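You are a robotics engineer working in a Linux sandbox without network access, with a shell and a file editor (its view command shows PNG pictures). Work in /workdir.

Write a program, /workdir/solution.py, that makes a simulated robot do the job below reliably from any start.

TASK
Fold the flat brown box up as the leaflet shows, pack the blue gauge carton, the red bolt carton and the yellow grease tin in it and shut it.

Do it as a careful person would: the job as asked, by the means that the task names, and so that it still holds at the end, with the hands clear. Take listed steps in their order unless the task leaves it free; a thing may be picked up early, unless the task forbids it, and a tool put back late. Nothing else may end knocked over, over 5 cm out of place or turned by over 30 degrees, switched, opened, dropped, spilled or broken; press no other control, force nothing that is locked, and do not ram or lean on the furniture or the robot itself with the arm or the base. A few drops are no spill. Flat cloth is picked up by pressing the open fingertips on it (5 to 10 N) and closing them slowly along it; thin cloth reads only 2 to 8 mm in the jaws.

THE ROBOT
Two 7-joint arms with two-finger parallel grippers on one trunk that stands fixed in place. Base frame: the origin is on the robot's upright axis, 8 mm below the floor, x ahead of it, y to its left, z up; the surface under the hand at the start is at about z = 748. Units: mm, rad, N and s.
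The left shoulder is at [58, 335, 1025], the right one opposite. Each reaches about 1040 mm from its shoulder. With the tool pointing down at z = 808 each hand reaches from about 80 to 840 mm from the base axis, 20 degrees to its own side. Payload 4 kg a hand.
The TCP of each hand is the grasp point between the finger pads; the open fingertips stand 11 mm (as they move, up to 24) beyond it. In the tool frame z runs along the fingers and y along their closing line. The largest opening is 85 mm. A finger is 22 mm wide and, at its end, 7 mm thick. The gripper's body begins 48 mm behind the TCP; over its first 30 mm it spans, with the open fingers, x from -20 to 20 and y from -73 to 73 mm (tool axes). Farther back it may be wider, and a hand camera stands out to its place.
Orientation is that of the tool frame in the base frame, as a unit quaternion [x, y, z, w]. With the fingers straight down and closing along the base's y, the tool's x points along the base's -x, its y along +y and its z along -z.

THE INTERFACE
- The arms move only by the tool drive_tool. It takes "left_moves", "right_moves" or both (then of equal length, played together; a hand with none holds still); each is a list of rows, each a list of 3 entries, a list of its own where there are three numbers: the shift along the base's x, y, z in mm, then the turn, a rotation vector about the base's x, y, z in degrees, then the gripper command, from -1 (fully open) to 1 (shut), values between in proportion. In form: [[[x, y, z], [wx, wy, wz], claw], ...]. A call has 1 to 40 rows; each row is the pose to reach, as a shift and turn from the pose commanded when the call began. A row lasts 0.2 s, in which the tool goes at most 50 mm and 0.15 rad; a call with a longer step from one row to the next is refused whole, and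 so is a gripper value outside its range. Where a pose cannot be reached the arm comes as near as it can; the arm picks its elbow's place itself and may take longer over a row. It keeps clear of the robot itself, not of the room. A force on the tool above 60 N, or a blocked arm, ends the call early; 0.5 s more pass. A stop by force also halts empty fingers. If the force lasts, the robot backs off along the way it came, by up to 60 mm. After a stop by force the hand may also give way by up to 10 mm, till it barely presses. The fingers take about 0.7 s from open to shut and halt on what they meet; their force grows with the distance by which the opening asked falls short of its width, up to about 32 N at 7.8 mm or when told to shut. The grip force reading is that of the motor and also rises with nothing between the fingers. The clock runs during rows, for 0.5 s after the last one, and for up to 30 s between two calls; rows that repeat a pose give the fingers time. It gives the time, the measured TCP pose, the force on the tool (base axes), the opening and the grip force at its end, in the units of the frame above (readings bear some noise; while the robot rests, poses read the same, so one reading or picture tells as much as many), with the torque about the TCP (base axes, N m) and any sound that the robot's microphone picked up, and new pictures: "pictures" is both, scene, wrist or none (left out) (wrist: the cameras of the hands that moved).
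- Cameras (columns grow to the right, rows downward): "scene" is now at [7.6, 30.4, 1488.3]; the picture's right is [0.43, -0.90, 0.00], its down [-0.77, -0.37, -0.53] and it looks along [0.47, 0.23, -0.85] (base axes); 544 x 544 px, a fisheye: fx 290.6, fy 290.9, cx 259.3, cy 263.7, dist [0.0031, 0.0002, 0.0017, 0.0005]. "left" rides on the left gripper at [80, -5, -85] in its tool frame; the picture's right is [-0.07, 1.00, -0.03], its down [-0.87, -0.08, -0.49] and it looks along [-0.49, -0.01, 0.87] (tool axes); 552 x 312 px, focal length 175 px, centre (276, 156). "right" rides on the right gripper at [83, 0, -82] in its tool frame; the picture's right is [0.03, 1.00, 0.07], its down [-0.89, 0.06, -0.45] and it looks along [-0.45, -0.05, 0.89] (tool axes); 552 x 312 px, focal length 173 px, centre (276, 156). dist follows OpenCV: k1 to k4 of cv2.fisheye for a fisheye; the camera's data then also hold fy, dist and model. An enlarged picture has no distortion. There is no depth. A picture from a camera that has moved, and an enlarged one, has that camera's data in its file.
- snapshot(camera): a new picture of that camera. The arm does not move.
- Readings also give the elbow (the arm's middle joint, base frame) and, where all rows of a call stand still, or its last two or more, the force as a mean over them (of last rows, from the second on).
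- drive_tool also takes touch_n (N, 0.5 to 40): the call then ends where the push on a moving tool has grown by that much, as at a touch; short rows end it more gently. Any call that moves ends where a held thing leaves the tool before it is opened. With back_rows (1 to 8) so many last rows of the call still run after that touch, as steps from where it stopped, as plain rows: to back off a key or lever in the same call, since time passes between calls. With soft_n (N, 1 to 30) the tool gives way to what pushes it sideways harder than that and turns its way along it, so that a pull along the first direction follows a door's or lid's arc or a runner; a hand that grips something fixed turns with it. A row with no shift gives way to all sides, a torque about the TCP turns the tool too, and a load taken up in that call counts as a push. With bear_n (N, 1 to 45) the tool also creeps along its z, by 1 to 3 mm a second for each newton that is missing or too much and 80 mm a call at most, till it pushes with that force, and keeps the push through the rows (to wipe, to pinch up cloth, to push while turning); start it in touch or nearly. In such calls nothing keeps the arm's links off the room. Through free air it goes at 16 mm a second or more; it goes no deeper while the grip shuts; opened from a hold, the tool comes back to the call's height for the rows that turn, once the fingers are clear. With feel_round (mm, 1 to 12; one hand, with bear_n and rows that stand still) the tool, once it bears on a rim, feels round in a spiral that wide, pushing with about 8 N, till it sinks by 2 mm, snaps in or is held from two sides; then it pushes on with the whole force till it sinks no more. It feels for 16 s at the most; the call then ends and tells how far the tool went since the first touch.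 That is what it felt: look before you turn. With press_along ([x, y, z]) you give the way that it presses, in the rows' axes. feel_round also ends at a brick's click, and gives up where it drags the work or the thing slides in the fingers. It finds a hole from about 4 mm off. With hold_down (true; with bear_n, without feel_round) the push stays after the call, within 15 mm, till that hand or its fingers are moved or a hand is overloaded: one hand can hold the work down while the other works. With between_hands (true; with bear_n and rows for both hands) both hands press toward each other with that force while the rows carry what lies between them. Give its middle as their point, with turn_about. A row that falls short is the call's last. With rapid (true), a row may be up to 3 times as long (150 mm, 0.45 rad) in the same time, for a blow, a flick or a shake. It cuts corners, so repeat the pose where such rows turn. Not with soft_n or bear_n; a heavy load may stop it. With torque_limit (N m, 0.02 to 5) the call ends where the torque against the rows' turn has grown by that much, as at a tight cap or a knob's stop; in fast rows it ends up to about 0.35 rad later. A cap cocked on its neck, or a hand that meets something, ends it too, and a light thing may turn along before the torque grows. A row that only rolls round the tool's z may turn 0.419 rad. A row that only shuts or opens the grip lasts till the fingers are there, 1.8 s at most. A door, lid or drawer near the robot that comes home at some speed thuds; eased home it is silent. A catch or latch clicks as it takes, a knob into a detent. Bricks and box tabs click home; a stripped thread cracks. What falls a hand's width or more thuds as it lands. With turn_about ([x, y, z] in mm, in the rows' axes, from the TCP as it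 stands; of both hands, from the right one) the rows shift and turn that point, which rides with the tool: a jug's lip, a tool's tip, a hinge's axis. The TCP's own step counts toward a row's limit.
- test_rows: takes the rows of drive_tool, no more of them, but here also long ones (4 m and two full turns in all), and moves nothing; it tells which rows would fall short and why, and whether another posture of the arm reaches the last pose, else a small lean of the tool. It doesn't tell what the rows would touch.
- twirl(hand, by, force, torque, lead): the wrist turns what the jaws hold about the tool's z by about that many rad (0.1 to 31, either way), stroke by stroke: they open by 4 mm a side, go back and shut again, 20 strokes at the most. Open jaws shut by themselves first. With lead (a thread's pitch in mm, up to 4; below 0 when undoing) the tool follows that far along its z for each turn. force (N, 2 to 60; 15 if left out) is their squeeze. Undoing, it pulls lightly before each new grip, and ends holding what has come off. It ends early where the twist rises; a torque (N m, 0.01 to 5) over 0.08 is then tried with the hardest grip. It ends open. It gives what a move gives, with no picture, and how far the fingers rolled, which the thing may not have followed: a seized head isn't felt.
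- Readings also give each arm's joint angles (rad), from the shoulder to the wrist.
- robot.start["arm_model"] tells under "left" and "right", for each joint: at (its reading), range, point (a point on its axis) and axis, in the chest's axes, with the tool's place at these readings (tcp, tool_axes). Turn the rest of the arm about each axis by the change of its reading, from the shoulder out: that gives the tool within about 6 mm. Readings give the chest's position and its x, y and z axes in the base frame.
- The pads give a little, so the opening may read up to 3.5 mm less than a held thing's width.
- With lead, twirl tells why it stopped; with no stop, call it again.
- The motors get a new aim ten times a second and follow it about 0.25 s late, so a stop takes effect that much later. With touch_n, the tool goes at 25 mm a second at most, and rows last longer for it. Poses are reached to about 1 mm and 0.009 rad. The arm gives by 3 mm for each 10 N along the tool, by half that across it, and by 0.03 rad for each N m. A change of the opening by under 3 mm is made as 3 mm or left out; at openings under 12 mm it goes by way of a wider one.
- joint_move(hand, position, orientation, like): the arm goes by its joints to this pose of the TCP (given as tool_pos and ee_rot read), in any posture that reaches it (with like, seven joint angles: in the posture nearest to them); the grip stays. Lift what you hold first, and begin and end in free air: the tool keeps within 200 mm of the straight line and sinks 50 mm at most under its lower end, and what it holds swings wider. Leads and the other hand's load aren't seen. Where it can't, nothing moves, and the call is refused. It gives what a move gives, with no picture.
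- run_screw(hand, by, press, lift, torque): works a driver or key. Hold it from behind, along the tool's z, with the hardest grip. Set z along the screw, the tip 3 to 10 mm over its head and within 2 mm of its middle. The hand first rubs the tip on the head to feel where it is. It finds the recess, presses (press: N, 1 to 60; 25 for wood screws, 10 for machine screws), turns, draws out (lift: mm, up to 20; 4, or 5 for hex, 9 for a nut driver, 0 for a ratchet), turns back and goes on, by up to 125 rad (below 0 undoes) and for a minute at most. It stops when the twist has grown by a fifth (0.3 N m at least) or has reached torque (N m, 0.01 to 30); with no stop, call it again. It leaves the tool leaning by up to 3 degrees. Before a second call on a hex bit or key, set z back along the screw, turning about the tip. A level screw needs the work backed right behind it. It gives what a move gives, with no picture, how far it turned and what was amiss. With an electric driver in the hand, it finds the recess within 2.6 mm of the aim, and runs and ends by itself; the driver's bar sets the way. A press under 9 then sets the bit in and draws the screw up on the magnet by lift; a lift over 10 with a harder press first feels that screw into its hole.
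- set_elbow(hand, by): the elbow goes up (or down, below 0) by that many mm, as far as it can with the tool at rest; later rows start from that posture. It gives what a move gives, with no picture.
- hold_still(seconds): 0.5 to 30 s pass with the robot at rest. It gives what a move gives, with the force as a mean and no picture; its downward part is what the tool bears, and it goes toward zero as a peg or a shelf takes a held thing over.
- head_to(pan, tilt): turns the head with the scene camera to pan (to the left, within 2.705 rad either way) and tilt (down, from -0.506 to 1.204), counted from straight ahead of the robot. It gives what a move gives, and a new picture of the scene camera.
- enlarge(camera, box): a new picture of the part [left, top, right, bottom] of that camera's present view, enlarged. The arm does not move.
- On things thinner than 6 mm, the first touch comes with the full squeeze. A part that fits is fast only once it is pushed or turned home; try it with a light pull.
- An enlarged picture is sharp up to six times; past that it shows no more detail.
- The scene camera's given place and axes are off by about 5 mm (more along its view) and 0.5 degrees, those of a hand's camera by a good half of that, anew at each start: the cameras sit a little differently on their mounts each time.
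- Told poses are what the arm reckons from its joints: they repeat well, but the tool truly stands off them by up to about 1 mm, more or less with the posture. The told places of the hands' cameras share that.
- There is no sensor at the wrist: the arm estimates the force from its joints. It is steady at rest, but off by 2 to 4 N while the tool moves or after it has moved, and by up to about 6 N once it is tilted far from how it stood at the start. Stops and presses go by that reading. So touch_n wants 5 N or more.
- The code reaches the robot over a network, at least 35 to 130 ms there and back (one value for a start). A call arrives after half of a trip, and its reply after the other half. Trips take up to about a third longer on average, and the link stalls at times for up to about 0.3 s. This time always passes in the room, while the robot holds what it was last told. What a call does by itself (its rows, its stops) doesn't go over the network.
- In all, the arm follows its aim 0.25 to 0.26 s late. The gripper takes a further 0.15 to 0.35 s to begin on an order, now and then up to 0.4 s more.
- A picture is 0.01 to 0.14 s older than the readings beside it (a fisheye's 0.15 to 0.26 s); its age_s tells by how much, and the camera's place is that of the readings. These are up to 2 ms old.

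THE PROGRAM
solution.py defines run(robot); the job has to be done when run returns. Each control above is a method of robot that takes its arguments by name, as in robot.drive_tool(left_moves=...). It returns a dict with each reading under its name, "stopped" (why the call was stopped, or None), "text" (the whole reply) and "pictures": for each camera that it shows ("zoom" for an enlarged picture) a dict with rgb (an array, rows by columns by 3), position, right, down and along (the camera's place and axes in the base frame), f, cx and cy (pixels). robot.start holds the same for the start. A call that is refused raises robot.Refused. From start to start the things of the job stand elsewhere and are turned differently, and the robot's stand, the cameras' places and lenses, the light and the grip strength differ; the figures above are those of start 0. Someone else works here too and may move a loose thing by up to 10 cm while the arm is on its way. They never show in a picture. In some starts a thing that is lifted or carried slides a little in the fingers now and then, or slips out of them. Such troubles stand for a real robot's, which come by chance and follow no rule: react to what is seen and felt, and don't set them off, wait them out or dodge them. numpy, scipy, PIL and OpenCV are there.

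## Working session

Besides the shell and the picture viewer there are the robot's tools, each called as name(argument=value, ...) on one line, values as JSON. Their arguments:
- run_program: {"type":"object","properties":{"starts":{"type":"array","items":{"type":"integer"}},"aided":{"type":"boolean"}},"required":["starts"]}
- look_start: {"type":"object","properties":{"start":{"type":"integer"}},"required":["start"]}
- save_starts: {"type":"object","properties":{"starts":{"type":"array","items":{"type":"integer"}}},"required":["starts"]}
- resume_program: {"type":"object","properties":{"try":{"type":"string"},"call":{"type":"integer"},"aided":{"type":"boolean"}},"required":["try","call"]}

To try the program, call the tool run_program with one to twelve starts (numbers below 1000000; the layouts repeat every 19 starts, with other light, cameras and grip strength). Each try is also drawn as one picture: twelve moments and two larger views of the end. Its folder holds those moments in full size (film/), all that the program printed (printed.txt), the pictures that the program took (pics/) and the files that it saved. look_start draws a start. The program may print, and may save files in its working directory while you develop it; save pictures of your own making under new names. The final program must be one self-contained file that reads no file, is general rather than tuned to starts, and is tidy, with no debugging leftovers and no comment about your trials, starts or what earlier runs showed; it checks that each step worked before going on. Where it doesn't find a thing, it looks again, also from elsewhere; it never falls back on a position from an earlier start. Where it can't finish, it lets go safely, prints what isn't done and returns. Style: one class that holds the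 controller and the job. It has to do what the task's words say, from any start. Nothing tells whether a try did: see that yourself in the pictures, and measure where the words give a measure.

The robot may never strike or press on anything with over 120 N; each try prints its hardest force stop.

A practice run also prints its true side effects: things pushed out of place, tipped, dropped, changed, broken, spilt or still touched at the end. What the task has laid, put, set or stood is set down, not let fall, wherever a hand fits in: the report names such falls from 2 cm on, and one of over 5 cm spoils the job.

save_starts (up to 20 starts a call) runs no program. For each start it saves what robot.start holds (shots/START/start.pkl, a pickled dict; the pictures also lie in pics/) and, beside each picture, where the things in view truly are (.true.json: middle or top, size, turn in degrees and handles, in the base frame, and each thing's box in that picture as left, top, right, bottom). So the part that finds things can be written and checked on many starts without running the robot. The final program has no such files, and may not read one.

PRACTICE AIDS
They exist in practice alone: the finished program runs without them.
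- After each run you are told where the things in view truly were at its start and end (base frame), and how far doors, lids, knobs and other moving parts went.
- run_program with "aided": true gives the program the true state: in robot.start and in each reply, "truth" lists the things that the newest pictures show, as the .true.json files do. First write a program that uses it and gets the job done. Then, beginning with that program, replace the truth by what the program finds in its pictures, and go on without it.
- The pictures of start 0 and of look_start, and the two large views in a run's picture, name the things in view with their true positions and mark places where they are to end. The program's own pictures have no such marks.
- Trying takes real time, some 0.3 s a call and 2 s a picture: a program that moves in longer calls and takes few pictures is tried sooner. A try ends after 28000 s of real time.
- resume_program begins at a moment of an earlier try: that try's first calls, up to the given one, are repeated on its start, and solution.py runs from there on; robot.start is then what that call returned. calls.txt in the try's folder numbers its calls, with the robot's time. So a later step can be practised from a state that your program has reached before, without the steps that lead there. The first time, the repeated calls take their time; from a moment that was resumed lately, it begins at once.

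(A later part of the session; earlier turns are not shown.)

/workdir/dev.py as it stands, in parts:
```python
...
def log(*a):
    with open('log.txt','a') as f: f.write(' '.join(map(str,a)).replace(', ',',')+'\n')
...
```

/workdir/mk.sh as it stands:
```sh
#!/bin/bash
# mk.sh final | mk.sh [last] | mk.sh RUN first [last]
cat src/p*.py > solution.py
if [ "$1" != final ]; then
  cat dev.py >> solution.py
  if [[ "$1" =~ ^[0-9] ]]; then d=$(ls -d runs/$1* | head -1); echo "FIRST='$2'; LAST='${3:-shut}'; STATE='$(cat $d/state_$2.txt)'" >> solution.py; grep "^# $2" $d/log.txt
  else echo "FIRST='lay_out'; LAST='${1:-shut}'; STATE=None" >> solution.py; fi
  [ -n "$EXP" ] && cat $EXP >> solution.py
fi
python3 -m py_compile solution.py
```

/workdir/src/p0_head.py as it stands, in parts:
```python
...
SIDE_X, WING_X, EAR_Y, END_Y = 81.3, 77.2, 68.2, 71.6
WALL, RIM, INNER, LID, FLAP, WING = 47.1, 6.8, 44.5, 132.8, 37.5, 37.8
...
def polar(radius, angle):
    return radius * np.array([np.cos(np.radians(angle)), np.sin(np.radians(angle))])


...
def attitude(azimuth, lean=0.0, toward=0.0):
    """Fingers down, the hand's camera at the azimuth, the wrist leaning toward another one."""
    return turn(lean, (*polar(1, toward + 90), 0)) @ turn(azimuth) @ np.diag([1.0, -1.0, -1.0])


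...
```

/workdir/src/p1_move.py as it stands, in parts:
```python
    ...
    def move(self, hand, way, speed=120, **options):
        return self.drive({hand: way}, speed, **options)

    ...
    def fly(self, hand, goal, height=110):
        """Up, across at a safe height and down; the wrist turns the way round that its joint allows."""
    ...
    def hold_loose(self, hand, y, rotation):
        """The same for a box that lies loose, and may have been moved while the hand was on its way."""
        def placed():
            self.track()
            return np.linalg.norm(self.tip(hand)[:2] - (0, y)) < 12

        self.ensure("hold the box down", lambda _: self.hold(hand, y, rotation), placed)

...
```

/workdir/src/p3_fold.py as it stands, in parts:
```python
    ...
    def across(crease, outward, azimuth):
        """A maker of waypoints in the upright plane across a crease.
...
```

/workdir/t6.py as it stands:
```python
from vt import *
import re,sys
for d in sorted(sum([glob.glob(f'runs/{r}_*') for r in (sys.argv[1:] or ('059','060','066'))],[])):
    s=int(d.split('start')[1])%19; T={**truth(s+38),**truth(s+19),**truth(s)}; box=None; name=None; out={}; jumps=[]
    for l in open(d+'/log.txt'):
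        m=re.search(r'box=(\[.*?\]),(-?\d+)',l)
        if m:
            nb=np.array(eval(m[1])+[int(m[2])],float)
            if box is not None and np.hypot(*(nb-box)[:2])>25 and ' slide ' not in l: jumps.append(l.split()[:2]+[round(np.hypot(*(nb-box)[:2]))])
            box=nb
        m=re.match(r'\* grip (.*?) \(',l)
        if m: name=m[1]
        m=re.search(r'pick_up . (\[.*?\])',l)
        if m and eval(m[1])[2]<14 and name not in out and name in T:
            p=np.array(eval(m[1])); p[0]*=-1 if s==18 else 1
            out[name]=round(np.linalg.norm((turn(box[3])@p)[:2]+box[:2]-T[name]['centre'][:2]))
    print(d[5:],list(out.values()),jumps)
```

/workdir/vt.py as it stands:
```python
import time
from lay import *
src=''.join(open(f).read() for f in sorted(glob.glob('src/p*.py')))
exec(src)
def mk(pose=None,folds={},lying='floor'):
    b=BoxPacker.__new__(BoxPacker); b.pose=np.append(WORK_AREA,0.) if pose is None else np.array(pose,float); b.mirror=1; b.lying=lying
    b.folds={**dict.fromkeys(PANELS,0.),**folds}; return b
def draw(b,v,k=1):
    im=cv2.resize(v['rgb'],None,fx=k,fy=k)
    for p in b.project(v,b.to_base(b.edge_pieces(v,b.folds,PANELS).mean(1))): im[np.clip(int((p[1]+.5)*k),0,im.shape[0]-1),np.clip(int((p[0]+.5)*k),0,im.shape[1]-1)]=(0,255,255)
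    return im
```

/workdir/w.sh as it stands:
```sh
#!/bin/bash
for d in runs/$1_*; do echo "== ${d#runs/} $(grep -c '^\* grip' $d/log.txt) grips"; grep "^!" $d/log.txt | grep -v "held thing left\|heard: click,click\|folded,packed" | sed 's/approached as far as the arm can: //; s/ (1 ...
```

```bash
cd /workdir; ./w.sh 072; python3 t6.py 072; grep -c "folded,packed" runs/072_*/log.txt; for d in runs/072_*; do [ -f $d/state_shut.txt ] && echo "${d:14} $(grep -B1 '^# shut' $d/log.txt | head -1 | cut -d' ' -f4-) | $(grep -A12 '^# shut' $d/log.txt | grep 'swing_lid' | head -3 | awk '{printf "%s %s %s ", $4,$6,$7}')"; done
```

```text
== 072_start54 3 grips
== 072_start60 3 grips
== 072_start62 3 grips
== 072_start71 3 grips
== 072_start72 0 grips
      3 ! slide the blank into place: the side is not between the fingers
      4 ! fold the far side: not yet done
      1 ! Gave up: could not fold the far side. Not done: raise the sides,fold the ears in,roll and lock the front wall,raise the back wall,fold the lid's flap and wings,pack the
== 072_start74 3 grips
== 072_start84 4 grips
      1 ! TXT 405 fly right hand out of reach,row 4 (row 4: joint 4,6 at its end; short by 32.0 mm and 0.0 rad)
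== 072_start94 3 grips
072_start54 [5, 4, 4] []
072_start60 [3, 2, 4] []
072_start62 [4, 1, 76] []
072_start71 [1, 3, 1] []
072_start72 [] []
072_start74 [4, 2, 2] []
072_start84 [3, 2, 2] []
072_start94 [3, 4, 5] []
runs/072_start54/log.txt:1
runs/072_start60/log.txt:1
runs/072_start62/log.txt:1
runs/072_start71/log.txt:1
runs/072_start72/log.txt:0
runs/072_start74/log.txt:1
runs/072_start84/log.txt:1
runs/072_start94/log.txt:1
54 [-1.3,-0.7,-0.4] -0.7 | [-0.0,-76.7,40.2] [-2,-2,8] [0,-1,0] [-0.8,77.8,128.1] [1,-2,-1] [-2,-2,8] [-1.0,44.7,63.1] [1,-2,0] [-2,-2,8] 
60 [0.3,-2.2,-1.1] -0.2 | [0.8,-77.1,40.9] [-1,-1,9] [0,-2,3] [0.3,77.4,129.2] [1,0,0] [0,-1,9] [0.4,44.9,64.1] [0,1,-1] [0,-1,9] 
62 [-1.1,-1.3,-0.3] 0.4 | [0.1,-76.8,40.9] [-2,-2,9] [-2,0,-1] [-0.0,77.0,128.6] [-1,3,1] [-1,-1,9] [-0.7,45.3,64.0] [-1,2,0] [-1,-1,9] 
71 [0.6,-1.8,-0.3] 0.0 | [0.7,-76.6,40.6] [0,-2,12] [-1,-1,0] [-0.7,77.6,127.6] [0,0,-1] [0,-2,12] [-0.6,44.9,62.8] [0,0,1] [0,-2,12] 
74 [-0.5,1.3,0.1] -0.3 | [-0.6,-77.1,40.9] [-2,0,9] [-1,0,2] [-0.4,77.2,128.0] [-1,4,2] [-2,1,10] [-0.6,44.8,63.0] [-1,3,3] [-2,0,10] 
84 [0.3,0.3,0.1] -0.1 | [-0.0,-76.5,41.2] [-1,-1,12] [1,1,1] [-0.2,77.2,128.2] [0,1,2] [-1,-1,11] [-0.1,45.8,63.2] [1,0,1] [-1,-1,12] 
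94 [-0.6,2.6,-0.1] -0.1 | [-0.4,-76.7,40.3] [1,-1,7] [0,1,0] [0.6,77.7,128.0] [0,0,-1] [1,-1,8] [0.5,46.0,63.2] [-1,1,0] [1,-1,8] 
```

```bash
cd /workdir && grep -v "  fit\| fly " runs/072_start72/log.txt | head -24 | cut -c1-120; echo ...; grep -A200 "^# raise_sides" runs/072_start72/log.txt | grep -v "  fit\| fly " | grep -B17 "^! fold the far" | tail -18 | cut -c1-120; for d in runs/069_* runs/07[02]_*; do echo -n "${d:14}: "; grep -A22 "^# raise_sides" $d/log.txt | grep " pry " | sed -n '3p;4p;5p' | awk '{printf "%s %s %s  ", $4,$6,$10}'; echo; done
```

```text
# lay_out call 0 t 0.0
* goal [420.0,-16.0,751.0,356.0] from [410.6,5.2,751.0,338.2]
  7 feel_bench l [0.9,-0.3,-4.7] F [0,1,1] [-1,0,1] w 0.0   STOP 
* 13 track [-9.3,-5.5,0.2] 0.2
* 14 calib [0.3,-0.3,0.2] 0.4
  hand {'left': [-1.1,-0.2,0.3],'right': [0.0,0.0,0.0]}
  16 hold r [0.2,-24.7,13.1] F [-2,0,-1] [0,1,1] w 0.0    
  17 bear_down r [0.1,-23.0,4.5] F [-1,-5,37] [0,1,1] w 0.0  box=[424,12,745],-22,0  
* 18 track [0.6,0.2,0.2] 0.6
  20 pry l [-101.1,29.3,11.1] F [0,-1,0] [-1,-5,36] w 85.1    
  21 pry l [-95.0,30.0,5.7] F [-1,0,0] [-1,-5,37] w 85.1    
  22 pry l [-94.7,29.7,2.6] F [0,0,0] [-1,-5,36] w 85.1   STOP 
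  23 pry l [-85.4,30.1,2.3] F [-1,2,0] [-1,-3,34] w 85.1  box=[425,13,745],-22,0 STOP 
  24 pry l [-66.7,30.2,27.4] F [0,0,0] [3,-3,35] w 85.1  box=[429,11,745],-23,0  
  25 pry l [-93.8,30.2,13.9] F [1,-1,0] [3,-3,35] w 85.1    
  26 pry l [-92.8,30.3,5.1] F [0,1,1] [3,-3,34] w 85.1    
  27 pry l [-93.1,30.1,2.8] F [1,1,2] [3,-3,34] w 85.1   STOP 
  28 pry l [-80.5,29.9,2.4] F [-1,1,1] [3,-2,34] w 85.1   STOP 
  29 pry l [-54.0,30.0,41.0] F [0,1,0] [4,-2,34] w 85.1  box=[430,11,745],-23,0  
  30 pry l [-86.1,29.9,22.0] F [1,0,1] [4,-2,35] w 85.1    
  31 push_over l [-84.6,30.8,9.1] F [0,1,0] [3,-2,34] w 69.9  box=[429,11,745],-23,0  
  32 push_over l [-45.9,30.4,32.6] F [0,0,0] [4,-2,34] w 69.9    
  33 pinch l [-78.9,29.8,28.2] F [2,0,0] [3,-2,34] w 0.0    
  35 release_hold r [0.2,-26.3,18.8] F [-1,0,0] [0,1,0] w 0.0  box=[425,10,745],-23,0  
...
! fold the far side: not yet done
  190 pry l [99.5,30.1,12.8] F [0,1,-1] [-6,1,35] w 84.7    
  191 pry l [93.5,29.8,7.0] F [1,2,0] [-5,1,35] w 84.7    
  192 pry l [94.6,29.6,2.3] F [0,3,4] [-5,1,35] w 85.7    
  193 pry l [85.9,29.3,4.2] F [2,2,0] [-5,1,35] w 85.1  Rs=1 STOP 
  194 pry l [58.2,30.1,26.7] F [0,1,0] [-9,0,35] w 84.7  Rs=0 box=[417,-5,745],5,0  
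  195 pry l [93.7,30.4,12.4] F [1,2,0] [-9,0,35] w 84.7    
  196 pry l [93.6,30.0,4.6] F [1,2,0] [-9,1,35] w 84.7    
  197 pry l [93.9,30.1,3.0] F [1,2,2] [-9,1,35] w 84.7   STOP 
  198 pry l [83.0,30.2,2.8] F [3,2,1] [-9,1,35] w 85.1   STOP 
  199 pry l [56.6,29.9,40.2] F [0,2,0] [-9,1,34] w 84.7  box=[417,-4,745],5,0  
  200 pry l [88.0,29.8,21.1] F [0,2,0] [-9,1,34] w 84.7    
  201 push_over l [87.5,29.9,6.2] F [1,2,0] [-9,1,34] w 70.9    
  202 push_over l [13.2,30.3,26.0] F [2,1,0] [-9,1,35] w 70.9    
  204 crease l [69.5,30.3,83.1] F [1,2,-1] [-8,1,35] w 70.9    
* 208 track [0.1,-0.7,0.2] 0.1
* 208 fold far side 2 0.0
! fold the far side: not yet done
38: [95.2,30.2,3.2] [-2,0,3] box=[497,-51,750],0,0  [85.3,30.8,3.5] [-2,-1,6] STOP  [74.6,33.1,29.6] [10,2,4] Rs=35  
51: [95.3,29.2,1.3] [1,-1,4]   [85.9,29.9,1.6] [4,0,1] STOP  [74.4,31.1,30.2] [12,0,4] Rs=38  
54: [95.3,30.2,2.1] [-1,1,5]   [86.0,29.9,2.7] [1,0,2] STOP  [74.9,30.1,31.3] [11,-3,4] Rs=39  
56: [95.2,29.3,2.9] [0,1,1] STOP  [85.0,30.5,2.9] [2,2,3] STOP  [73.6,32.4,29.8] [12,3,3] Ls=36  
61: [96.2,29.7,1.7] [0,-1,5]   [86.1,29.7,2.7] [2,-1,3] STOP  [74.3,33.3,28.2] [13,0,1] Rs=33  
63: [95.3,30.5,1.5] [0,2,5]   [85.5,29.9,2.7] [2,2,2] STOP  [74.8,31.5,29.1] [11,2,2] Rs=36  
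65: [95.8,29.9,1.9] [1,0,4]   [85.0,30.4,2.3] [1,2,1] STOP  [72.8,33.6,28.2] [10,5,0] Rs=34  
66: [94.4,30.9,3.0] [-2,0,2] STOP  [85.7,30.6,3.1] [1,0,3] STOP  [74.3,33.0,29.7] [10,0,0] Rs=36  
68: [94.5,29.9,0.6] [1,0,5]   [85.7,30.4,0.9] [3,0,0] Rs=1  [74.5,32.0,27.8] [11,3,2] Rs=36  
69: [96.1,30.2,2.1] [-2,-1,5]   [85.2,29.9,2.6] [1,0,2] STOP  [73.6,32.4,30.1] [10,1,3] Rs=36  
51: [95.4,28.8,1.5] [1,2,4]   [86.0,29.1,2.0] [4,0,2] STOP  [74.2,31.3,29.1] [12,0,3] Rs=36  
58: [94.2,30.0,2.9] [-2,1,1] STOP  [84.8,30.1,2.7] [0,2,2] STOP  [73.6,31.4,29.8] [10,3,3] Rs=36  
59: [95.0,29.5,3.1] [-1,1,2] STOP  [85.6,30.8,3.7] [1,0,2] STOP  [74.7,33.7,27.4] [9,2,0] Rs=32  
64: [95.7,29.5,3.6] [0,0,1] STOP  [85.2,30.8,3.6] [2,0,1] STOP  [74.5,31.0,31.7] [12,0,3] Rs=38  
65: [96.0,29.2,1.9] [0,3,2]   [85.4,29.6,2.5] [2,3,0] STOP  [74.0,33.8,27.2] [10,4,-2] Rs=33  
75: [95.3,30.4,2.7] [2,0,1] STOP  [85.3,29.9,2.6] [4,0,3] STOP  [73.3,32.8,29.2] [12,3,1] Ls=36  
54: [94.6,29.7,3.1] [-1,-1,1] STOP  [85.8,30.1,3.2] [2,0,2] STOP  [74.5,30.7,31.9] [10,-1,4] Rs=39  
60: [94.5,29.4,3.5] [-1,0,4] box=[482,-9,735],0,0  [85.4,30.4,3.8] [2,0,4] STOP  [74.3,32.0,30.0] [11,0,4] Rs=36  
62: [95.0,30.8,2.4] [-1,0,3] STOP  [86.0,29.9,2.6] [0,0,3] STOP  [75.1,32.6,28.3] [9,3,1] Rs=34  
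71: [94.5,29.5,2.9] [-2,-2,2] STOP  [89.3,30.8,3.3] [0,0,2] STOP  [75.4,32.9,25.8] [6,-1,-2] Rs=30  
72: [96.0,29.9,1.2] [0,2,5]   [84.8,31.2,2.3] [-1,2,3] box=[428,-8,745],-3,0  [66.1,29.0,24.5] [-1,1,0] box=[425,-6,745],-3,0  
74: [95.2,30.3,2.3] [-1,0,2] STOP  [85.6,30.5,2.2] [3,0,3] STOP  [74.2,30.7,30.9] [10,0,3] Rs=39  
84: [96.0,30.1,2.1] [1,0,4]   [85.3,30.6,2.9] [3,0,2] STOP  [73.2,33.1,30.8] [13,4,2] Rs=38  
94: [94.9,29.4,3.5] [-1,0,1] STOP  [85.3,30.5,3.2] [1,-1,2] STOP  [74.3,30.9,31.3] [12,-1,3] Ls=38  
```

```bash
cd /workdir && grep "^# " runs/072_start72/log.txt | cut -c1-60; cat > exp2.py <<'EOF'
def exp(s):
    hand=s.lid_hand; s.hold_loose(s.front_hand,-25,attitude(0,40,-90)); length=WALL
    at=s.across(np.array([SIDE_X,30.]),0,90)
    s.fly(hand,at((length+14,25),3.5,85)); s.move(hand,[at((length+8,3),3.5,85)],50)
    for z in (1,0,-1,-2): s.move(hand,[at((length+8,z),3.5,85)],10)
    for q in (0,3,6,9,11): s.move(hand,[at((length-q,-1),3.5,85)],25)
    for z in (0,1,2,3,4,6,9): s.move(hand,[at((length-11,z),3.5,85)],25)
EOF
EXP=exp2.py ./mk.sh 072_start72 raise_sides
```

```text
# lay_out call 0 t 0.0
# raise_sides call 122 t 302.6
# end 210 557.6 RFe=0 T=0 I=0 Lw=0 Fl=0 box=[421,-10,745],5,
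# raise_sides call 122 t 302.6
```

resume_program(try="072_start72", call=122, aided=true)

```text
start 72: the program ran to its end; ended at 330 s after 22 calls; force stops 0; side effects: kit box is still touched; picture: runs/073_start72/film.png
truly, at the start (base frame, mm): flat brown box middle [424.0, 11.0, 745.0], turned -22.0 degrees; blue gauge carton middle [640.0, 225.0, 754.0], turned -51.0 degrees; flat brown box inside top [424.0, 13.0, 746.0], turned -22.0 degrees; red bolt carton middle [628.0, -128.0, 753.0], turned -57.0 degrees; yellow grease tin middle [690.0, 77.0, 754.0], turned -76.0 degrees; steel knurled nut middle [512.0, -434.0, 881.0], turned -9.0 degrees; red tray middle [556.0, -280.0, 757.0], turned -71.0 degrees; lantern handle middle [555.0, -440.0, 890.0], turned -9.0 degrees; flat brown box right front ear middle [485.0, -119.0, 745.0], turned to -0.0 degrees (shut 90.0, open 0.0); lantern hood middle [555.0, -440.0, 845.0], turned -9.0 degrees; steel knurled nut middle [597.0, -447.0, 881.0], turned -9.0 degrees; flat brown box inner wall middle [368.0, -127.0, 745.0], turned to 0.0 degrees (shut 90.0, open 0.0); flat brown box wall top middle [378.0, -102.0, 745.0], turned to -0.0 degrees (shut 90.0, open 0.0); flat brown box front wall middle [388.0, -78.0, 745.0], turned to -0.0 degrees (shut 90.0, open 0.0); flat brown box right side middle [521.0, -28.0, 745.0], turned to -0.0 degrees (shut 90.0, open 0.0); flat brown box lid flap middle [524.0, 262.0, 745.0], turned to 0.0 degrees (shut 90.0, open 0.0)
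truly, at the end (base frame, mm): flat brown box middle [424.0, -7.0, 745.0], turned -3.0 degrees; blue gauge carton middle [664.0, 218.0, 754.0], turned -51.0 degrees; flat brown box inside top [424.0, -5.0, 746.0], turned -3.0 degrees; red bolt carton middle [628.0, -128.0, 753.0], turned -57.0 degrees; yellow grease tin middle [690.0, 77.0, 754.0], turned -76.0 degrees; flat brown box right side middle [529.0, -12.0, 745.0], turned to -0.0 degrees (shut 90.0, open 0.0); flat brown box front wall middle [420.0, -102.0, 745.0], turned to 0.0 degrees (shut 90.0, open 0.0); flat brown box right back ear middle [533.0, 83.0, 745.0], turned to 0.1 degrees (shut 90.0, open 0.0); flat brown box wall top middle [419.0, -129.0, 745.0], turned to -0.0 degrees (shut 90.0, open 0.0); flat brown box left side middle [326.0, -2.0, 761.0], turned to 44.5 degrees (shut 90.0, open 0.0); flat brown box back wall middle [429.0, 88.0, 745.0], turned to 0.0 degrees (shut 90.0, open 0.0); flat brown box inner wall middle [417.0, -155.0, 745.0], turned to -0.0 degrees (shut 90.0, open 0.0); flat brown box left front ear middle [321.0, -100.0, 761.0], turned to 0.0 degrees (shut 90.0, open 0.0); flat brown box right front ear middle [525.0, -109.0, 745.0], turned to 0.0 degrees (shut 90.0, open 0.0); flat brown box right lid wing middle [527.0, 177.0, 745.0], turned to 0.2 degrees (shut 90.0, open 0.0); flat brown box left back ear middle [330.0, 92.0, 761.0], turned to 0.0 degrees (shut 90.0, open 0.0)
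truly, parts that move: flat brown box right front ear turns from 90 (shut) to 0 (open) degrees: -0 at the start, -0 to -0 on the way, 0 at the end; flat brown box inner wall turns from 90 (shut) to 0 (open) degrees: 0 at the start, 0 to 0 on the way, -0 at the end; flat brown box wall top turns from 90 (shut) to 0 (open) degrees: -0 at the start, -0 to -0 on the way, -0 at the end; flat brown box front wall turns from 90 (shut) to 0 (open) degrees: -0 at the start, -0 to -0 on the way, 0 at the end; flat brown box right side turns from 90 (shut) to 0 (open) degrees: -0 at the start, -0 to 6.5 on the way, -0 at the end; flat brown box lid flap turns from 90 (shut) to 0 (open) degrees: 0 at the start, 0 to 0 on the way, 0 at the end; flat brown box left lid wing turns from 90 (shut) to 0 (open) degrees: 0 at the start, 0 to 0 on the way, 0 at the end; flat brown box lid turns from 90 (shut) to 0 (open) degrees: -0 at the start, -0 to -0 on the way, -0 at the end
```

```bash
cd /workdir && cut -c1-110 runs/073_start72/log.txt
```

```text
  123 fly r [0.3,-25.4,59.4] F [-1,0,0] [0,1,0] w 0.0  Ls=44 box=[429,-12,745],-4,0  [-11,43,-33,122,-68,17,50
  124 hold r [0.2,-25.1,13.3] F [-1,1,0] [1,1,0] w 0.0    
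  125 bear_down r [0.1,-22.5,4.8] F [-1,-5,33] [1,1,0] w 0.0  box=[429,-9,745],-4,0  
  fit [428.9,-9.5,743.7,356.4] 0.35
  fit [428.9,-9.5,743.7,356.4] 0.35
* 126 track [-0.1,-0.5,0.2] 0.4
  127 fly l [100.5,29.6,27.5] F [1,2,0] [-1,-4,33] w 85.1    [41,53,17,75,-18,57,-106]
  128 exp l [93.9,30.3,4.9] F [0,1,2] [-1,-4,33] w 85.1    
  129 exp l [94.0,30.5,3.2] F [0,2,0] [-1,-5,34] w 85.1    
  130 exp l [94.7,30.1,2.7] F [0,2,2] [-1,-4,33] w 85.1    
  131 exp l [94.9,30.0,2.4] F [0,2,4] [-1,-4,33] w 85.7    
  132 exp l [94.7,30.0,2.4] F [0,2,4] [-1,-4,33] w 85.1    
  133 exp l [87.1,30.1,2.6] F [2,3,2] [0,-4,34] w 85.1    
  134 exp l [85.7,30.0,2.4] F [5,2,2] [-1,-4,33] w 85.1    
  135 exp l [83.8,31.5,2.5] F [7,3,1] [-3,-3,34] w 85.1  box=[427,-8,745],-3,0  
  136 exp l [82.0,32.6,2.4] F [7,4,0] [-5,-4,35] w 85.7  box=[426,-7,745],-3,0  
  137 exp l [81.1,33.0,2.3] F [9,4,0] [-5,-5,34] w 85.7  box=[425,-7,745],-3,0  
  138 exp l [80.8,33.2,3.3] F [9,5,0] [-5,-5,34] w 85.7  Rs=2 box=[424,-7,745],-3,0  
  139 exp l [80.6,33.2,3.8] F [8,4,0] [-5,-5,34] w 85.7    
  140 exp l [80.6,33.1,4.6] F [8,4,0] [-5,-5,34] w 85.7  Rs=3  
  141 exp l [80.6,33.3,5.5] F [8,4,0] [-5,-4,34] w 85.7  Rs=4  
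  142 exp l [80.1,33.2,6.6] F [8,4,0] [-5,-5,34] w 85.7  Rs=5  
  143 exp l [80.2,32.6,7.6] F [8,4,0] [-5,-5,34] w 85.7  Rs=6  
  144 exp l [75.1,30.1,11.6] F [0,2,1] [-5,-4,34] w 85.1  Rs=0  
# end 144 330.3 Ls=44 Rs=0 LFe=0 RFe=0 LBe=0 RBe=0 F=0 T=0 I=0 B=0 Lid=0 box=[424,-7,745],-3,0 Rw=0
```

```bash
cd /workdir && grep -B9 " slide " runs/072_start72/log.txt | grep " pry " | head -5 | cut -c1-110; cat > exp2.py <<'EOF'
def exp(s):
    hand=s.lid_hand; s.hold_loose(s.front_hand,-25,attitude(0,40,-90)); length=WALL
    at=s.across(np.array([SIDE_X,30.]),0,90)
    s.fly(hand,at((length+14,25),3.5,85))
    for q in (11,16,21):
        log('squeeze',q)
        s.move(hand,[at((length+8,8),3.5,85),at((length+8,3),3.5,85),at((length+8,-1),3.5,85)],50)
        s.move(hand,[at((length-q,-1),3.5,85)]*3,25)
        for a in (3,6,8,10,12,15,20):
            s.move(hand,[at(polar(length,a)+(-q,-1),3.5,85)],2.5)
            if a>3 and s.now['flat brown box right side']['now']<1: break
        else: break
EOF
EXP=exp2.py ./mk.sh 072_start72 raise_sides
```

```text
  96 pry l [-91.0,29.3,2.9] F [1,2,2] [4,-2,34] w 85.1   STOP 
  97 pry l [-78.9,29.9,2.5] F [-2,2,1] [4,-2,34] w 85.1  Ls=4 STOP 
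  98 pry l [-55.8,30.2,40.2] F [-6,1,2] [5,-1,34] w 85.1  Ls=60 box=[435,11,745],-27,0  
  99 pry l [-84.1,30.2,21.6] F [0,1,1] [4,-2,34] w 85.1  Ls=29  
# raise_sides call 122 t 302.6
```

resume_program(try="072_start72", call=122, aided=true)

```text
start 72: the program ran to its end; ended at 355 s after 29 calls; force stops 0; side effects: kit box is still touched; picture: runs/074_start72/film.png
truly, at the start (base frame, mm): flat brown box middle [424.0, 11.0, 745.0], turned -22.0 degrees; blue gauge carton middle [640.0, 225.0, 754.0], turned -51.0 degrees; flat brown box inside top [424.0, 13.0, 746.0], turned -22.0 degrees; red bolt carton middle [628.0, -128.0, 753.0], turned -57.0 degrees; yellow grease tin middle [690.0, 77.0, 754.0], turned -76.0 degrees; steel knurled nut middle [512.0, -434.0, 881.0], turned -9.0 degrees; red tray middle [556.0, -280.0, 757.0], turned -71.0 degrees; lantern handle middle [555.0, -440.0, 890.0], turned -9.0 degrees; flat brown box right front ear middle [485.0, -119.0, 745.0], turned to -0.0 degrees (shut 90.0, open 0.0); lantern hood middle [555.0, -440.0, 845.0], turned -9.0 degrees; steel knurled nut middle [597.0, -447.0, 881.0], turned -9.0 degrees; flat brown box inner wall middle [368.0, -127.0, 745.0], turned to 0.0 degrees (shut 90.0, open 0.0); flat brown box wall top middle [378.0, -102.0, 745.0], turned to -0.0 degrees (shut 90.0, open 0.0); flat brown box front wall middle [388.0, -78.0, 745.0], turned to -0.0 degrees (shut 90.0, open 0.0); flat brown box right side middle [521.0, -28.0, 745.0], turned to -0.0 degrees (shut 90.0, open 0.0); flat brown box lid flap middle [524.0, 262.0, 745.0], turned to 0.0 degrees (shut 90.0, open 0.0)
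truly, at the end (base frame, mm): flat brown box middle [422.0, -6.0, 745.0], turned 1.0 degrees; blue gauge carton middle [664.0, 218.0, 754.0], turned -51.0 degrees; flat brown box inside top [422.0, -4.0, 746.0], turned 1.0 degrees; red bolt carton middle [628.0, -128.0, 753.0], turned -57.0 degrees; yellow grease tin middle [690.0, 77.0, 754.0], turned -76.0 degrees; flat brown box right side middle [527.0, -4.0, 745.0], turned to 0.1 degrees (shut 90.0, open 0.0); flat brown box front wall middle [423.0, -101.0, 745.0], turned to 0.0 degrees (shut 90.0, open 0.0); flat brown box wall top middle [424.0, -128.0, 745.0], turned to -0.0 degrees (shut 90.0, open 0.0); flat brown box right back ear middle [525.0, 91.0, 745.0], turned to 0.1 degrees (shut 90.0, open 0.0); flat brown box left side middle [324.0, -7.0, 761.0], turned to 44.4 degrees (shut 90.0, open 0.0); flat brown box back wall middle [421.0, 90.0, 745.0], turned to 0.0 degrees (shut 90.0, open 0.0); flat brown box inner wall middle [424.0, -154.0, 745.0], turned to -0.0 degrees (shut 90.0, open 0.0); flat brown box left front ear middle [325.0, -104.0, 761.0], turned to 0.0 degrees (shut 90.0, open 0.0); flat brown box right front ear middle [528.0, -101.0, 745.0], turned to 0.0 degrees (shut 90.0, open 0.0); flat brown box left back ear middle [322.0, 88.0, 761.0], turned to 0.0 degrees (shut 90.0, open 0.0); flat brown box right lid wing middle [514.0, 184.0, 745.0], turned to 0.2 degrees (shut 90.0, open 0.0)
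truly, parts that move: flat brown box right front ear turns from 90 (shut) to 0 (open) degrees: -0 at the start, -0 to -0 on the way, 0 at the end; flat brown box inner wall turns from 90 (shut) to 0 (open) degrees: 0 at the start, 0 to 0 on the way, -0 at the end; flat brown box wall top turns from 90 (shut) to 0 (open) degrees: -0 at the start, -0 to -0 on the way, -0 at the end; flat brown box front wall turns from 90 (shut) to 0 (open) degrees: -0 at the start, -0 to 0.1 on the way, 0 at the end; flat brown box right side turns from 90 (shut) to 0 (open) degrees: -0 at the start, -0 to 14.2 on the way, 0.1 at the end; flat brown box lid flap turns from 90 (shut) to 0 (open) degrees: 0 at the start, 0 to 0 on the way, 0 at the end; flat brown box left lid wing turns from 90 (shut) to 0 (open) degrees: 0 at the start, 0 to 0 on the way, 0 at the end; flat brown box lid turns from 90 (shut) to 0 (open) degrees: 0 at the start, 0 to 0 on the way, 0 at the end
```

```bash
cd /workdir && tail -n +8 runs/074_start72/log.txt | cut -c1-110
```

```text
squeeze 11
  128 exp l [94.5,29.7,2.5] F [-1,2,3] [-1,-4,34] w 85.1    
  129 exp l [80.8,33.3,2.5] F [10,5,0] [-6,-4,35] w 85.7  box=[425,-8,745],-3,0  
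  130 exp l [80.6,33.2,4.2] F [8,5,-1] [-6,-4,35] w 85.7  Rs=2  
  131 exp l [80.2,33.2,6.8] F [8,4,-1] [-6,-4,34] w 85.7  Rs=6  
  132 exp l [80.0,32.7,8.7] F [9,4,-1] [-6,-4,35] w 85.7  Rs=7  
  133 exp l [79.4,32.9,9.8] F [8,3,0] [-7,-4,34] w 85.7  Rs=8 box=[424,-8,745],-3,0  
  134 exp l [74.5,29.9,11.3] F [-1,1,1] [-6,-4,34] w 85.1  Rs=0  
squeeze 16
  135 exp l [94.3,30.0,2.3] F [0,1,3] [-6,-3,34] w 85.1    
  136 exp l [76.7,32.9,3.0] F [11,3,1] [-8,-3,35] w 85.7  Rs=1 box=[421,-7,745],-1,0  
  137 exp l [76.6,32.9,4.8] F [10,4,0] [-8,-3,35] w 85.7  Rs=3  
  138 exp l [76.3,32.9,6.5] F [10,4,0] [-8,-3,34] w 85.7  Rs=6  
  139 exp l [76.1,33.0,8.3] F [10,4,0] [-8,-3,34] w 85.7  Rs=7  
  140 exp l [75.5,33.1,10.1] F [10,4,-1] [-8,-3,34] w 85.7  Rs=10  
  141 exp l [75.3,33.2,11.6] F [11,4,-1] [-8,-4,34] w 85.7  Rs=11  
  142 exp l [69.4,29.9,14.0] F [0,1,1] [-6,-2,36] w 85.1  Rs=0 box=[423,-6,745],-1,0  
squeeze 21
  143 exp l [95.5,29.8,2.3] F [0,1,3] [-6,-2,35] w 85.1  box=[424,-6,745],-1,0  
  144 exp l [74.4,33.1,2.8] F [13,5,0] [-8,-2,35] w 85.7  Rs=1 box=[420,-6,745],1,0  
  145 exp l [73.6,33.5,5.3] F [12,4,0] [-9,-2,36] w 85.7  Rs=4 box=[419,-6,745],1,0  
  146 exp l [73.3,33.7,7.3] F [12,4,0] [-9,-3,36] w 85.7  Rs=7  
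  147 exp l [72.9,33.8,9.3] F [12,4,0] [-9,-2,35] w 85.7  Rs=9  
  148 exp l [72.8,33.6,10.6] F [11,5,-1] [-9,-3,36] w 85.7  Rs=10  
  149 exp l [72.4,33.8,12.0] F [12,5,-1] [-10,-2,35] w 85.7  Rs=12  
  150 exp l [71.6,33.3,14.2] F [12,4,-1] [-9,-2,35] w 85.7  Rs=14  
  151 exp l [62.6,29.5,17.4] F [0,2,0] [-6,-1,34] w 85.1  Rs=0 box=[422,-6,745],1,0  
# end 151 355.1 Ls=44 Rs=0 LFe=0 RFe=0 LBe=0 RBe=0 F=0 T=0 I=0 B=0 Lid=0 box=[422,-6,745],1,0 Rw=0
```

```bash
cd /workdir && cat src/p0_head.py src/p1_move.py && cat mk.sh && cat exp2.py
```

```text
"""Fold the flat mailer box as its leaflet shows, pack the three articles and shut it.

Motions are planned in the box frame: the origin lies on the bench under the middle of the
box's floor, X points across the box away from the robot, Y toward the lid and Z up.
Lengths are in mm, angles in degrees.
"""
import re
from contextlib import suppress
from itertools import product

import cv2
import numpy as np
from scipy.spatial.distance import cdist
from scipy.spatial.transform import Rotation

# The blank: board thickness, places of the creases and heights of the panels.
BOARD = 3.0
SIDE_X, WING_X, EAR_Y, END_Y = 81.3, 77.2, 68.2, 71.6
WALL, RIM, INNER, LID, FLAP, WING = 47.1, 6.8, 44.5, 132.8, 37.5, 37.8
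LID_Y = END_Y + WALL
FLAP_Y = LID_Y + LID
INNER_Y = -(END_Y + WALL + RIM)
SIDES = {"far": 1, "near": -1}
ENDS = {"back": 1, "front": -1}


def strip(half0, y0, half1, y1):
    return np.array([(-half0, y0), (half0, y0), (half1, y1), (-half1, y1)])


# Each panel: its parent, and its outline on the flat blank, beginning with its crease.
PANELS = {
    "floor": (None, strip(SIDE_X, -END_Y, SIDE_X, END_Y)),
    "front wall": ("floor", strip(82, -END_Y, 82, -LID_Y)),
    "wall top": ("front wall", strip(78.5, -LID_Y, 78.5, INNER_Y)),
    "inner wall": ("wall top", strip(78.5, INNER_Y, 76, INNER_Y - INNER)),
    "back wall": ("floor", strip(81, END_Y, 81, LID_Y)),
    "lid": ("back wall", strip(WING_X, LID_Y, WING_X, FLAP_Y)),
    "flap": ("lid", strip(72, FLAP_Y, 60, FLAP_Y + FLAP)),
}
for _side, _sign in SIDES.items():
    for _name, _parent, _outline in (
        ("side", "floor", [(SIDE_X, -EAR_Y), (SIDE_X, EAR_Y), (128.3, EAR_Y), (128.3, -EAR_Y)]),
        ("front ear", f"{_side} side", [(84, -EAR_Y), (126, -EAR_Y), (126, -108), (116, -127), (84, -127)]),
        ("back ear", f"{_side} side", [(84, EAR_Y), (126, EAR_Y), (126, 103), (116, 122), (84, 122)]),
        ("wing", "lid", [(WING_X, 244), (WING_X, 125), (89, 130), (99, 140), (115, 167), (115, 229)]),
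    ):
        PANELS[f"{_side} {_name}"] = (_parent, np.array(_outline) * (_sign, 1))

# Each article: the direction in which its colour stands out from the bench, as weights of
# log(R/G) and log(G/B), how far it does so at least, and its rough length and width.
ARTICLES = {
    "blue gauge carton": ((-0.6, -0.8), 0.20, (68, 44)),
    "red bolt carton": ((1.0, -0.5), 0.40, (54, 35)),
    "yellow grease tin": ((-0.5, 1.0), 0.34, (44, 43)),
}
ARTICLE_HEIGHT = 20.0
# Where each goes in the tray (X, Y), and the hand's azimuth there.
SLOTS = {"blue gauge carton": (-32, 14, -90), "red bolt carton": (35, 26, 0), "yellow grease tin": (32, -25, -90)}

SHOULDERS = {"left": np.array([58.0, 335.0, 1025.0]), "right": np.array([58.0, -335.0, 1025.0])}
UPPER_ARM, FOREARM, HAND = 420.0, 315.0, 320.0
REST_POSTURE = [0.0, 0.15, 0.0, 1.9, 0.0, 1.1, 0.0]  # elbow up, wrist unwound (rad)
WORK_AREA = np.array([520.0, 0.0, 745.0])  # roughly the middle of the bench within reach


def polar(radius, angle):
    return radius * np.array([np.cos(np.radians(angle)), np.sin(np.radians(angle))])


def heading(vector):
    return np.degrees(np.arctan2(vector[1], vector[0]))


def wrap(angle, period=360):
    return (angle + period / 2) % period - period / 2


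def turn(angle, axis=(0, 0, 1)):
    return cv2.Rodrigues(np.radians(angle) * np.array(axis, float))[0]


def attitude(azimuth, lean=0.0, toward=0.0):
    """Fingers down, the hand's camera at the azimuth, the wrist leaning toward another one."""
    return turn(lean, (*polar(1, toward + 90), 0)) @ turn(azimuth) @ np.diag([1.0, -1.0, -1.0])


def tip_length(opening):
    """How far the fingertips stand beyond the TCP; they swing out as the jaws close."""
    return 57.15 * np.sqrt(1 - (opening / 114.3 - 0.094) ** 2) - 32.4


class BoxPacker:
    """Controller and job. A step that cannot be done raises RuntimeError."""

    def __init__(self, robot):
        self.robot = robot
        self.reading = robot.start
        self.aim = {hand: self.measured(hand) for hand in SHOULDERS}
        self.opening = {hand: min(self.reading[f"{hand}_gripper_width"], 85) for hand in SHOULDERS}
        self.sounds = []
        self.holder = None  # the hand that is holding the box down
        self.load = None  # the hand that carries an article, and the height at which it took it
        self.scene = None  # the scene camera's whole picture
        self.scene_error = (np.eye(3), np.zeros(3))  # turn and shift that set that camera right
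        self.hand_error = {hand: np.zeros(3) for hand in SHOULDERS}  # hand cameras' shifts, tool axes

        self.pose = np.append(WORK_AREA, 0.0)  # the box frame's origin and yaw
        self.mirror = 1.0
        self.folds = dict.fromkeys(PANELS, 0.0)
        self.lying = "floor"  # the panel that lies on the bench
        self.lid_hand, self.front_hand = "left", "right"
        self.gripped, self.packed = [], []
        self.empty_places = []  # where an article seemed to be, but a close look showed none
        self.failed_grips = {key: [] for key in product(ARTICLES, SHOULDERS)}  # their azimuths

    # ------------------------------------------------------------------ moving
    # A waypoint is (point midway between the fingertips, attitude, opening), in the box frame.

    def call(self, control, **arguments):
        reply = getattr(self.robot, control)(**arguments)
        if "left_tool_pos" in reply:
            self.reading = reply
        for heard in re.findall(r"heard: (.*)", reply["text"]):
            self.sounds += re.findall(r"\w+", heard)
        return reply

    def measured(self, hand):
        return np.array(self.reading[f"{hand}_tool_pos"]), Rotation.from_quat(self.reading[f"{hand}_ee_rot"]).as_matrix()

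    def tool_pose(self, waypoint):
        point, rotation, opening = waypoint
        rotation = self.axes() @ rotation @ np.diag([1, self.mirror, 1])
        return self.to_base(point) - rotation[:, 2] * tip_length(opening), rotation

    def waypoint(self, pose, opening):
        position, rotation = pose
        point = self.to_box(position + rotation[:, 2] * tip_length(opening))
        return point, self.axes().T @ rotation @ np.diag([1, self.mirror, 1]), opening

    def here(self, hand, shift=(0, 0, 0), opening=None):
        """The waypoint last commanded, shifted or with another opening."""
        point, rotation, present = self.waypoint(self.aim[hand], self.opening[hand])
        return point + shift, rotation, present if opening is None else opening

    def tip(self, hand):
        """Where the fingertips really are."""
        return self.waypoint(self.measured(hand), self.opening[hand])[0]

    def rows(self, ways, speed):
        """The hands' ways cut into steps of one row each, so that they pass their waypoints together."""
        rows = {hand: [self.here(hand)] for hand in ways}
        for goals in zip(*ways.values()):
            legs = [(own, *own[-1], goal[0] - own[-1][0], Rotation.from_matrix(goal[1] @ own[-1][1].T).as_rotvec(), goal[2])
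                    for own, goal in zip(rows.values(), goals)]
            count = 1 + int(max(max(np.linalg.norm(shift) / min(0.2 * speed, 34), np.linalg.norm(swing) / 0.14)
                                for *_, shift, swing, _ in legs))
            for own, point, rotation, opening, shift, swing, final in legs:
                own += [(point + part * shift, Rotation.from_rotvec(part * swing).as_matrix() @ rotation,
                         opening + part * (final - opening)) for part in np.arange(1, count + 1) / count]
        return {hand: own[1:] for hand, own in rows.items()}

    def drive(self, ways, speed, **options):
        """Moves one or both hands through waypoints; tells whether an asked-for touch ended it."""
        rows = self.rows(ways, speed)
        for _ in range(10):
            if not all(rows.values()):
                break
            moves, last = {}, {}
            for hand, own in rows.items():
                poses = [self.tool_pose(row) for row in own[:40]]
                position, rotation = self.aim[hand]
                moves[f"{hand}_moves"] = [
                    [(p - position).tolist(), Rotation.from_matrix(r @ rotation.T).as_rotvec(degrees=True).tolist(),
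                     float(np.clip(1 - row[2] / 42.5, -1, 1))] for (p, r), row in zip(poses, own)]
                last[hand] = poses[-1]
            reply = self.call("drive_tool", **moves, **options)
            stop, stop_row = reply["stopped"], re.search(r"stopped in row (\d+)", reply["text"])
            done = int(stop_row[1]) if stop_row else 40
            for hand, own in rows.items():
                adrift = "bear_n" in options or "out of reach" in reply["text"]
                self.aim[hand] = self.measured(hand) if adrift else last[hand]
                self.opening[hand] = own[:done][-1][2]
                del own[:done]
            if stop:
                self.aim = {hand: self.measured(hand) for hand in SHOULDERS}
            if stop and "as much as was asked" in stop:
                return True
            if stop and "left the tool" not in stop:
                raise RuntimeError(f"the arm was stopped: {stop}")
            if stop and self.load:
                self.load = None
                raise RuntimeError("it slipped out of the fingers")
            if stop:
                rows = self.rows(rows, 1.2 * speed)
        return False

    def move(self, hand, way, speed=120, **options):
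        return self.drive({hand: way}, speed, **options)

    def touch(self, hand, way, force=6):
        return self.move(hand, way, 8, touch_n=force)

    def wait(self, seconds):
        self.call("hold_still", seconds=seconds)

    def fly(self, hand, goal, height=110):
        """Up, across at a safe height and down; the wrist turns the way round that its joint allows."""
        def lean_and_twist(pose, likely):
            up = -pose[1][:, 2]
            axis = np.cross((0, 0, 1), up)
            lean = axis / max(np.linalg.norm(axis), 1e-9) * np.arccos(min(up[2], 1))
            likely += heading(pose[0] - SHOULDERS[hand])
            return np.append(lean, likely + wrap(heading(Rotation.from_rotvec(-lean).apply(pose[1][:, 0])) - likely))

        wound = np.degrees(self.reading[f"{hand}_joint angles"][6]) * (-1 if hand == "left" else 1)
        first, final = lean_and_twist(self.aim[hand], wound), lean_and_twist(self.tool_pose(goal), 0)
        start, rotation, opening = self.here(hand)
        start, end = (np.append(point[:2], max(point[2], height)) for point in (start, goal[0]))
        count = int(abs(final[3] - first[3]) / 7.5 + np.linalg.norm(final[:3] - first[:3]) / 0.2) + 2
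        way = [(start, rotation, opening)]
        for point, state in zip(np.linspace(start, end, count)[1:], np.linspace(first, final, count)[1:]):
            rotation = Rotation.from_rotvec(state[:3]).as_matrix() @ attitude(state[3])
            way.append((point, self.waypoint((point, rotation), 0)[1], goal[2]))
        self.move(hand, way + [goal], 170)
        if np.linalg.norm(self.tip(hand) - goal[0]) > 1.5:
            self.aim[hand] = self.measured(hand)
            self.move(hand, [goal], 50)
        if np.linalg.norm(self.tip(hand) - goal[0]) > 6:
            raise RuntimeError(f"the {hand} hand did not get to its place")

    def park(self, hand):
        """Takes a hand up and to its own side, out of the scene camera's view."""
        if hand == self.holder:
            self.release_hold()
        elif self.opening[hand] < self.reading[f"{hand}_gripper_width"] - 1.5:
            self.move(hand, [self.here(hand, opening=min(self.reading[f"{hand}_gripper_width"] + 15, 85))] * 4)
        spot = np.array([400, 1.1 * SHOULDERS[hand][1], self.pose[2] + 245])
        if np.linalg.norm(self.aim[hand][0] - spot) > 30:
            self.fly(hand, self.waypoint((spot, attitude(0)), self.opening[hand]), 190)
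        if np.abs(np.subtract(self.reading[f"{hand}_joint angles"], REST_POSTURE)).max() > 0.7:
            with suppress(self.robot.Refused):
                self.call("joint_move", hand=hand, position=spot.tolist(), orientation=[1, 0, 0, 0], like=REST_POSTURE)
            self.aim[hand] = self.measured(hand)

    def park_both(self):
        if self.load:
            self.set_down(*self.load)
        for hand in sorted(SHOULDERS, key=lambda hand: hand == self.holder):
            self.park(hand)

    def hold(self, hand, y, rotation, height=110):
        """Holds the box down with shut fingertips on its middle line, until released."""
        if self.holder:
            self.release_hold()
        self.fly(hand, ((0, y, 60), rotation, 0), height)
        if self.move(hand, [((0, y, 13), rotation, 0)], 25, touch_n=10):
            raise RuntimeError("something is in the way of the holding hand")
        self.holder = hand
        self.bear_down()

    def hold_loose(self, hand, y, rotation):
        """The same for a box that lies loose, and may have been moved while the hand was on its way."""
        def placed():
            self.track()
            return np.linalg.norm(self.tip(hand)[:2] - (0, y)) < 12

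        self.ensure("hold the box down", lambda _: self.hold(hand, y, rotation), placed)

    def bear_down(self):
        self.move(self.holder, [self.here(self.holder)] * 8, bear_n=35, hold_down=True, press_along=[0, 0, -1])

    def release_hold(self):
        hand, self.holder = self.holder, None
        self.move(hand, [self.here(hand, (0, 0, 30))], 50)
        self.aim[hand] = self.measured(hand)

#!/bin/bash
# mk.sh final | mk.sh [last] | mk.sh RUN first [last]
cat src/p*.py > solution.py
if [ "$1" != final ]; then
  cat dev.py >> solution.py
  if [[ "$1" =~ ^[0-9] ]]; then d=$(ls -d runs/$1* | head -1); echo "FIRST='$2'; LAST='${3:-shut}'; STATE='$(cat $d/state_$2.txt)'" >> solution.py; grep "^# $2" $d/log.txt
  else echo "FIRST='lay_out'; LAST='${1:-shut}'; STATE=None" >> solution.py; fi
  [ -n "$EXP" ] && cat $EXP >> solution.py
fi
python3 -m py_compile solution.py
def exp(s):
    hand=s.lid_hand; s.hold_loose(s.front_hand,-25,attitude(0,40,-90)); length=WALL
    at=s.across(np.array([SIDE_X,30.]),0,90)
    s.fly(hand,at((length+14,25),3.5,85))
    for q in (11,16,21):
        log('squeeze',q)
        s.move(hand,[at((length+8,8),3.5,85),at((length+8,3),3.5,85),at((length+8,-1),3.5,85)],50)
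        s.move(hand,[at((length-q,-1),3.5,85)]*3,25)
        for a in (3,6,8,10,12,15,20):
            s.move(hand,[at(polar(length,a)+(-q,-1),3.5,85)],2.5)
            if a>3 and s.now['flat brown box right side']['now']<1: break
        else: break
```

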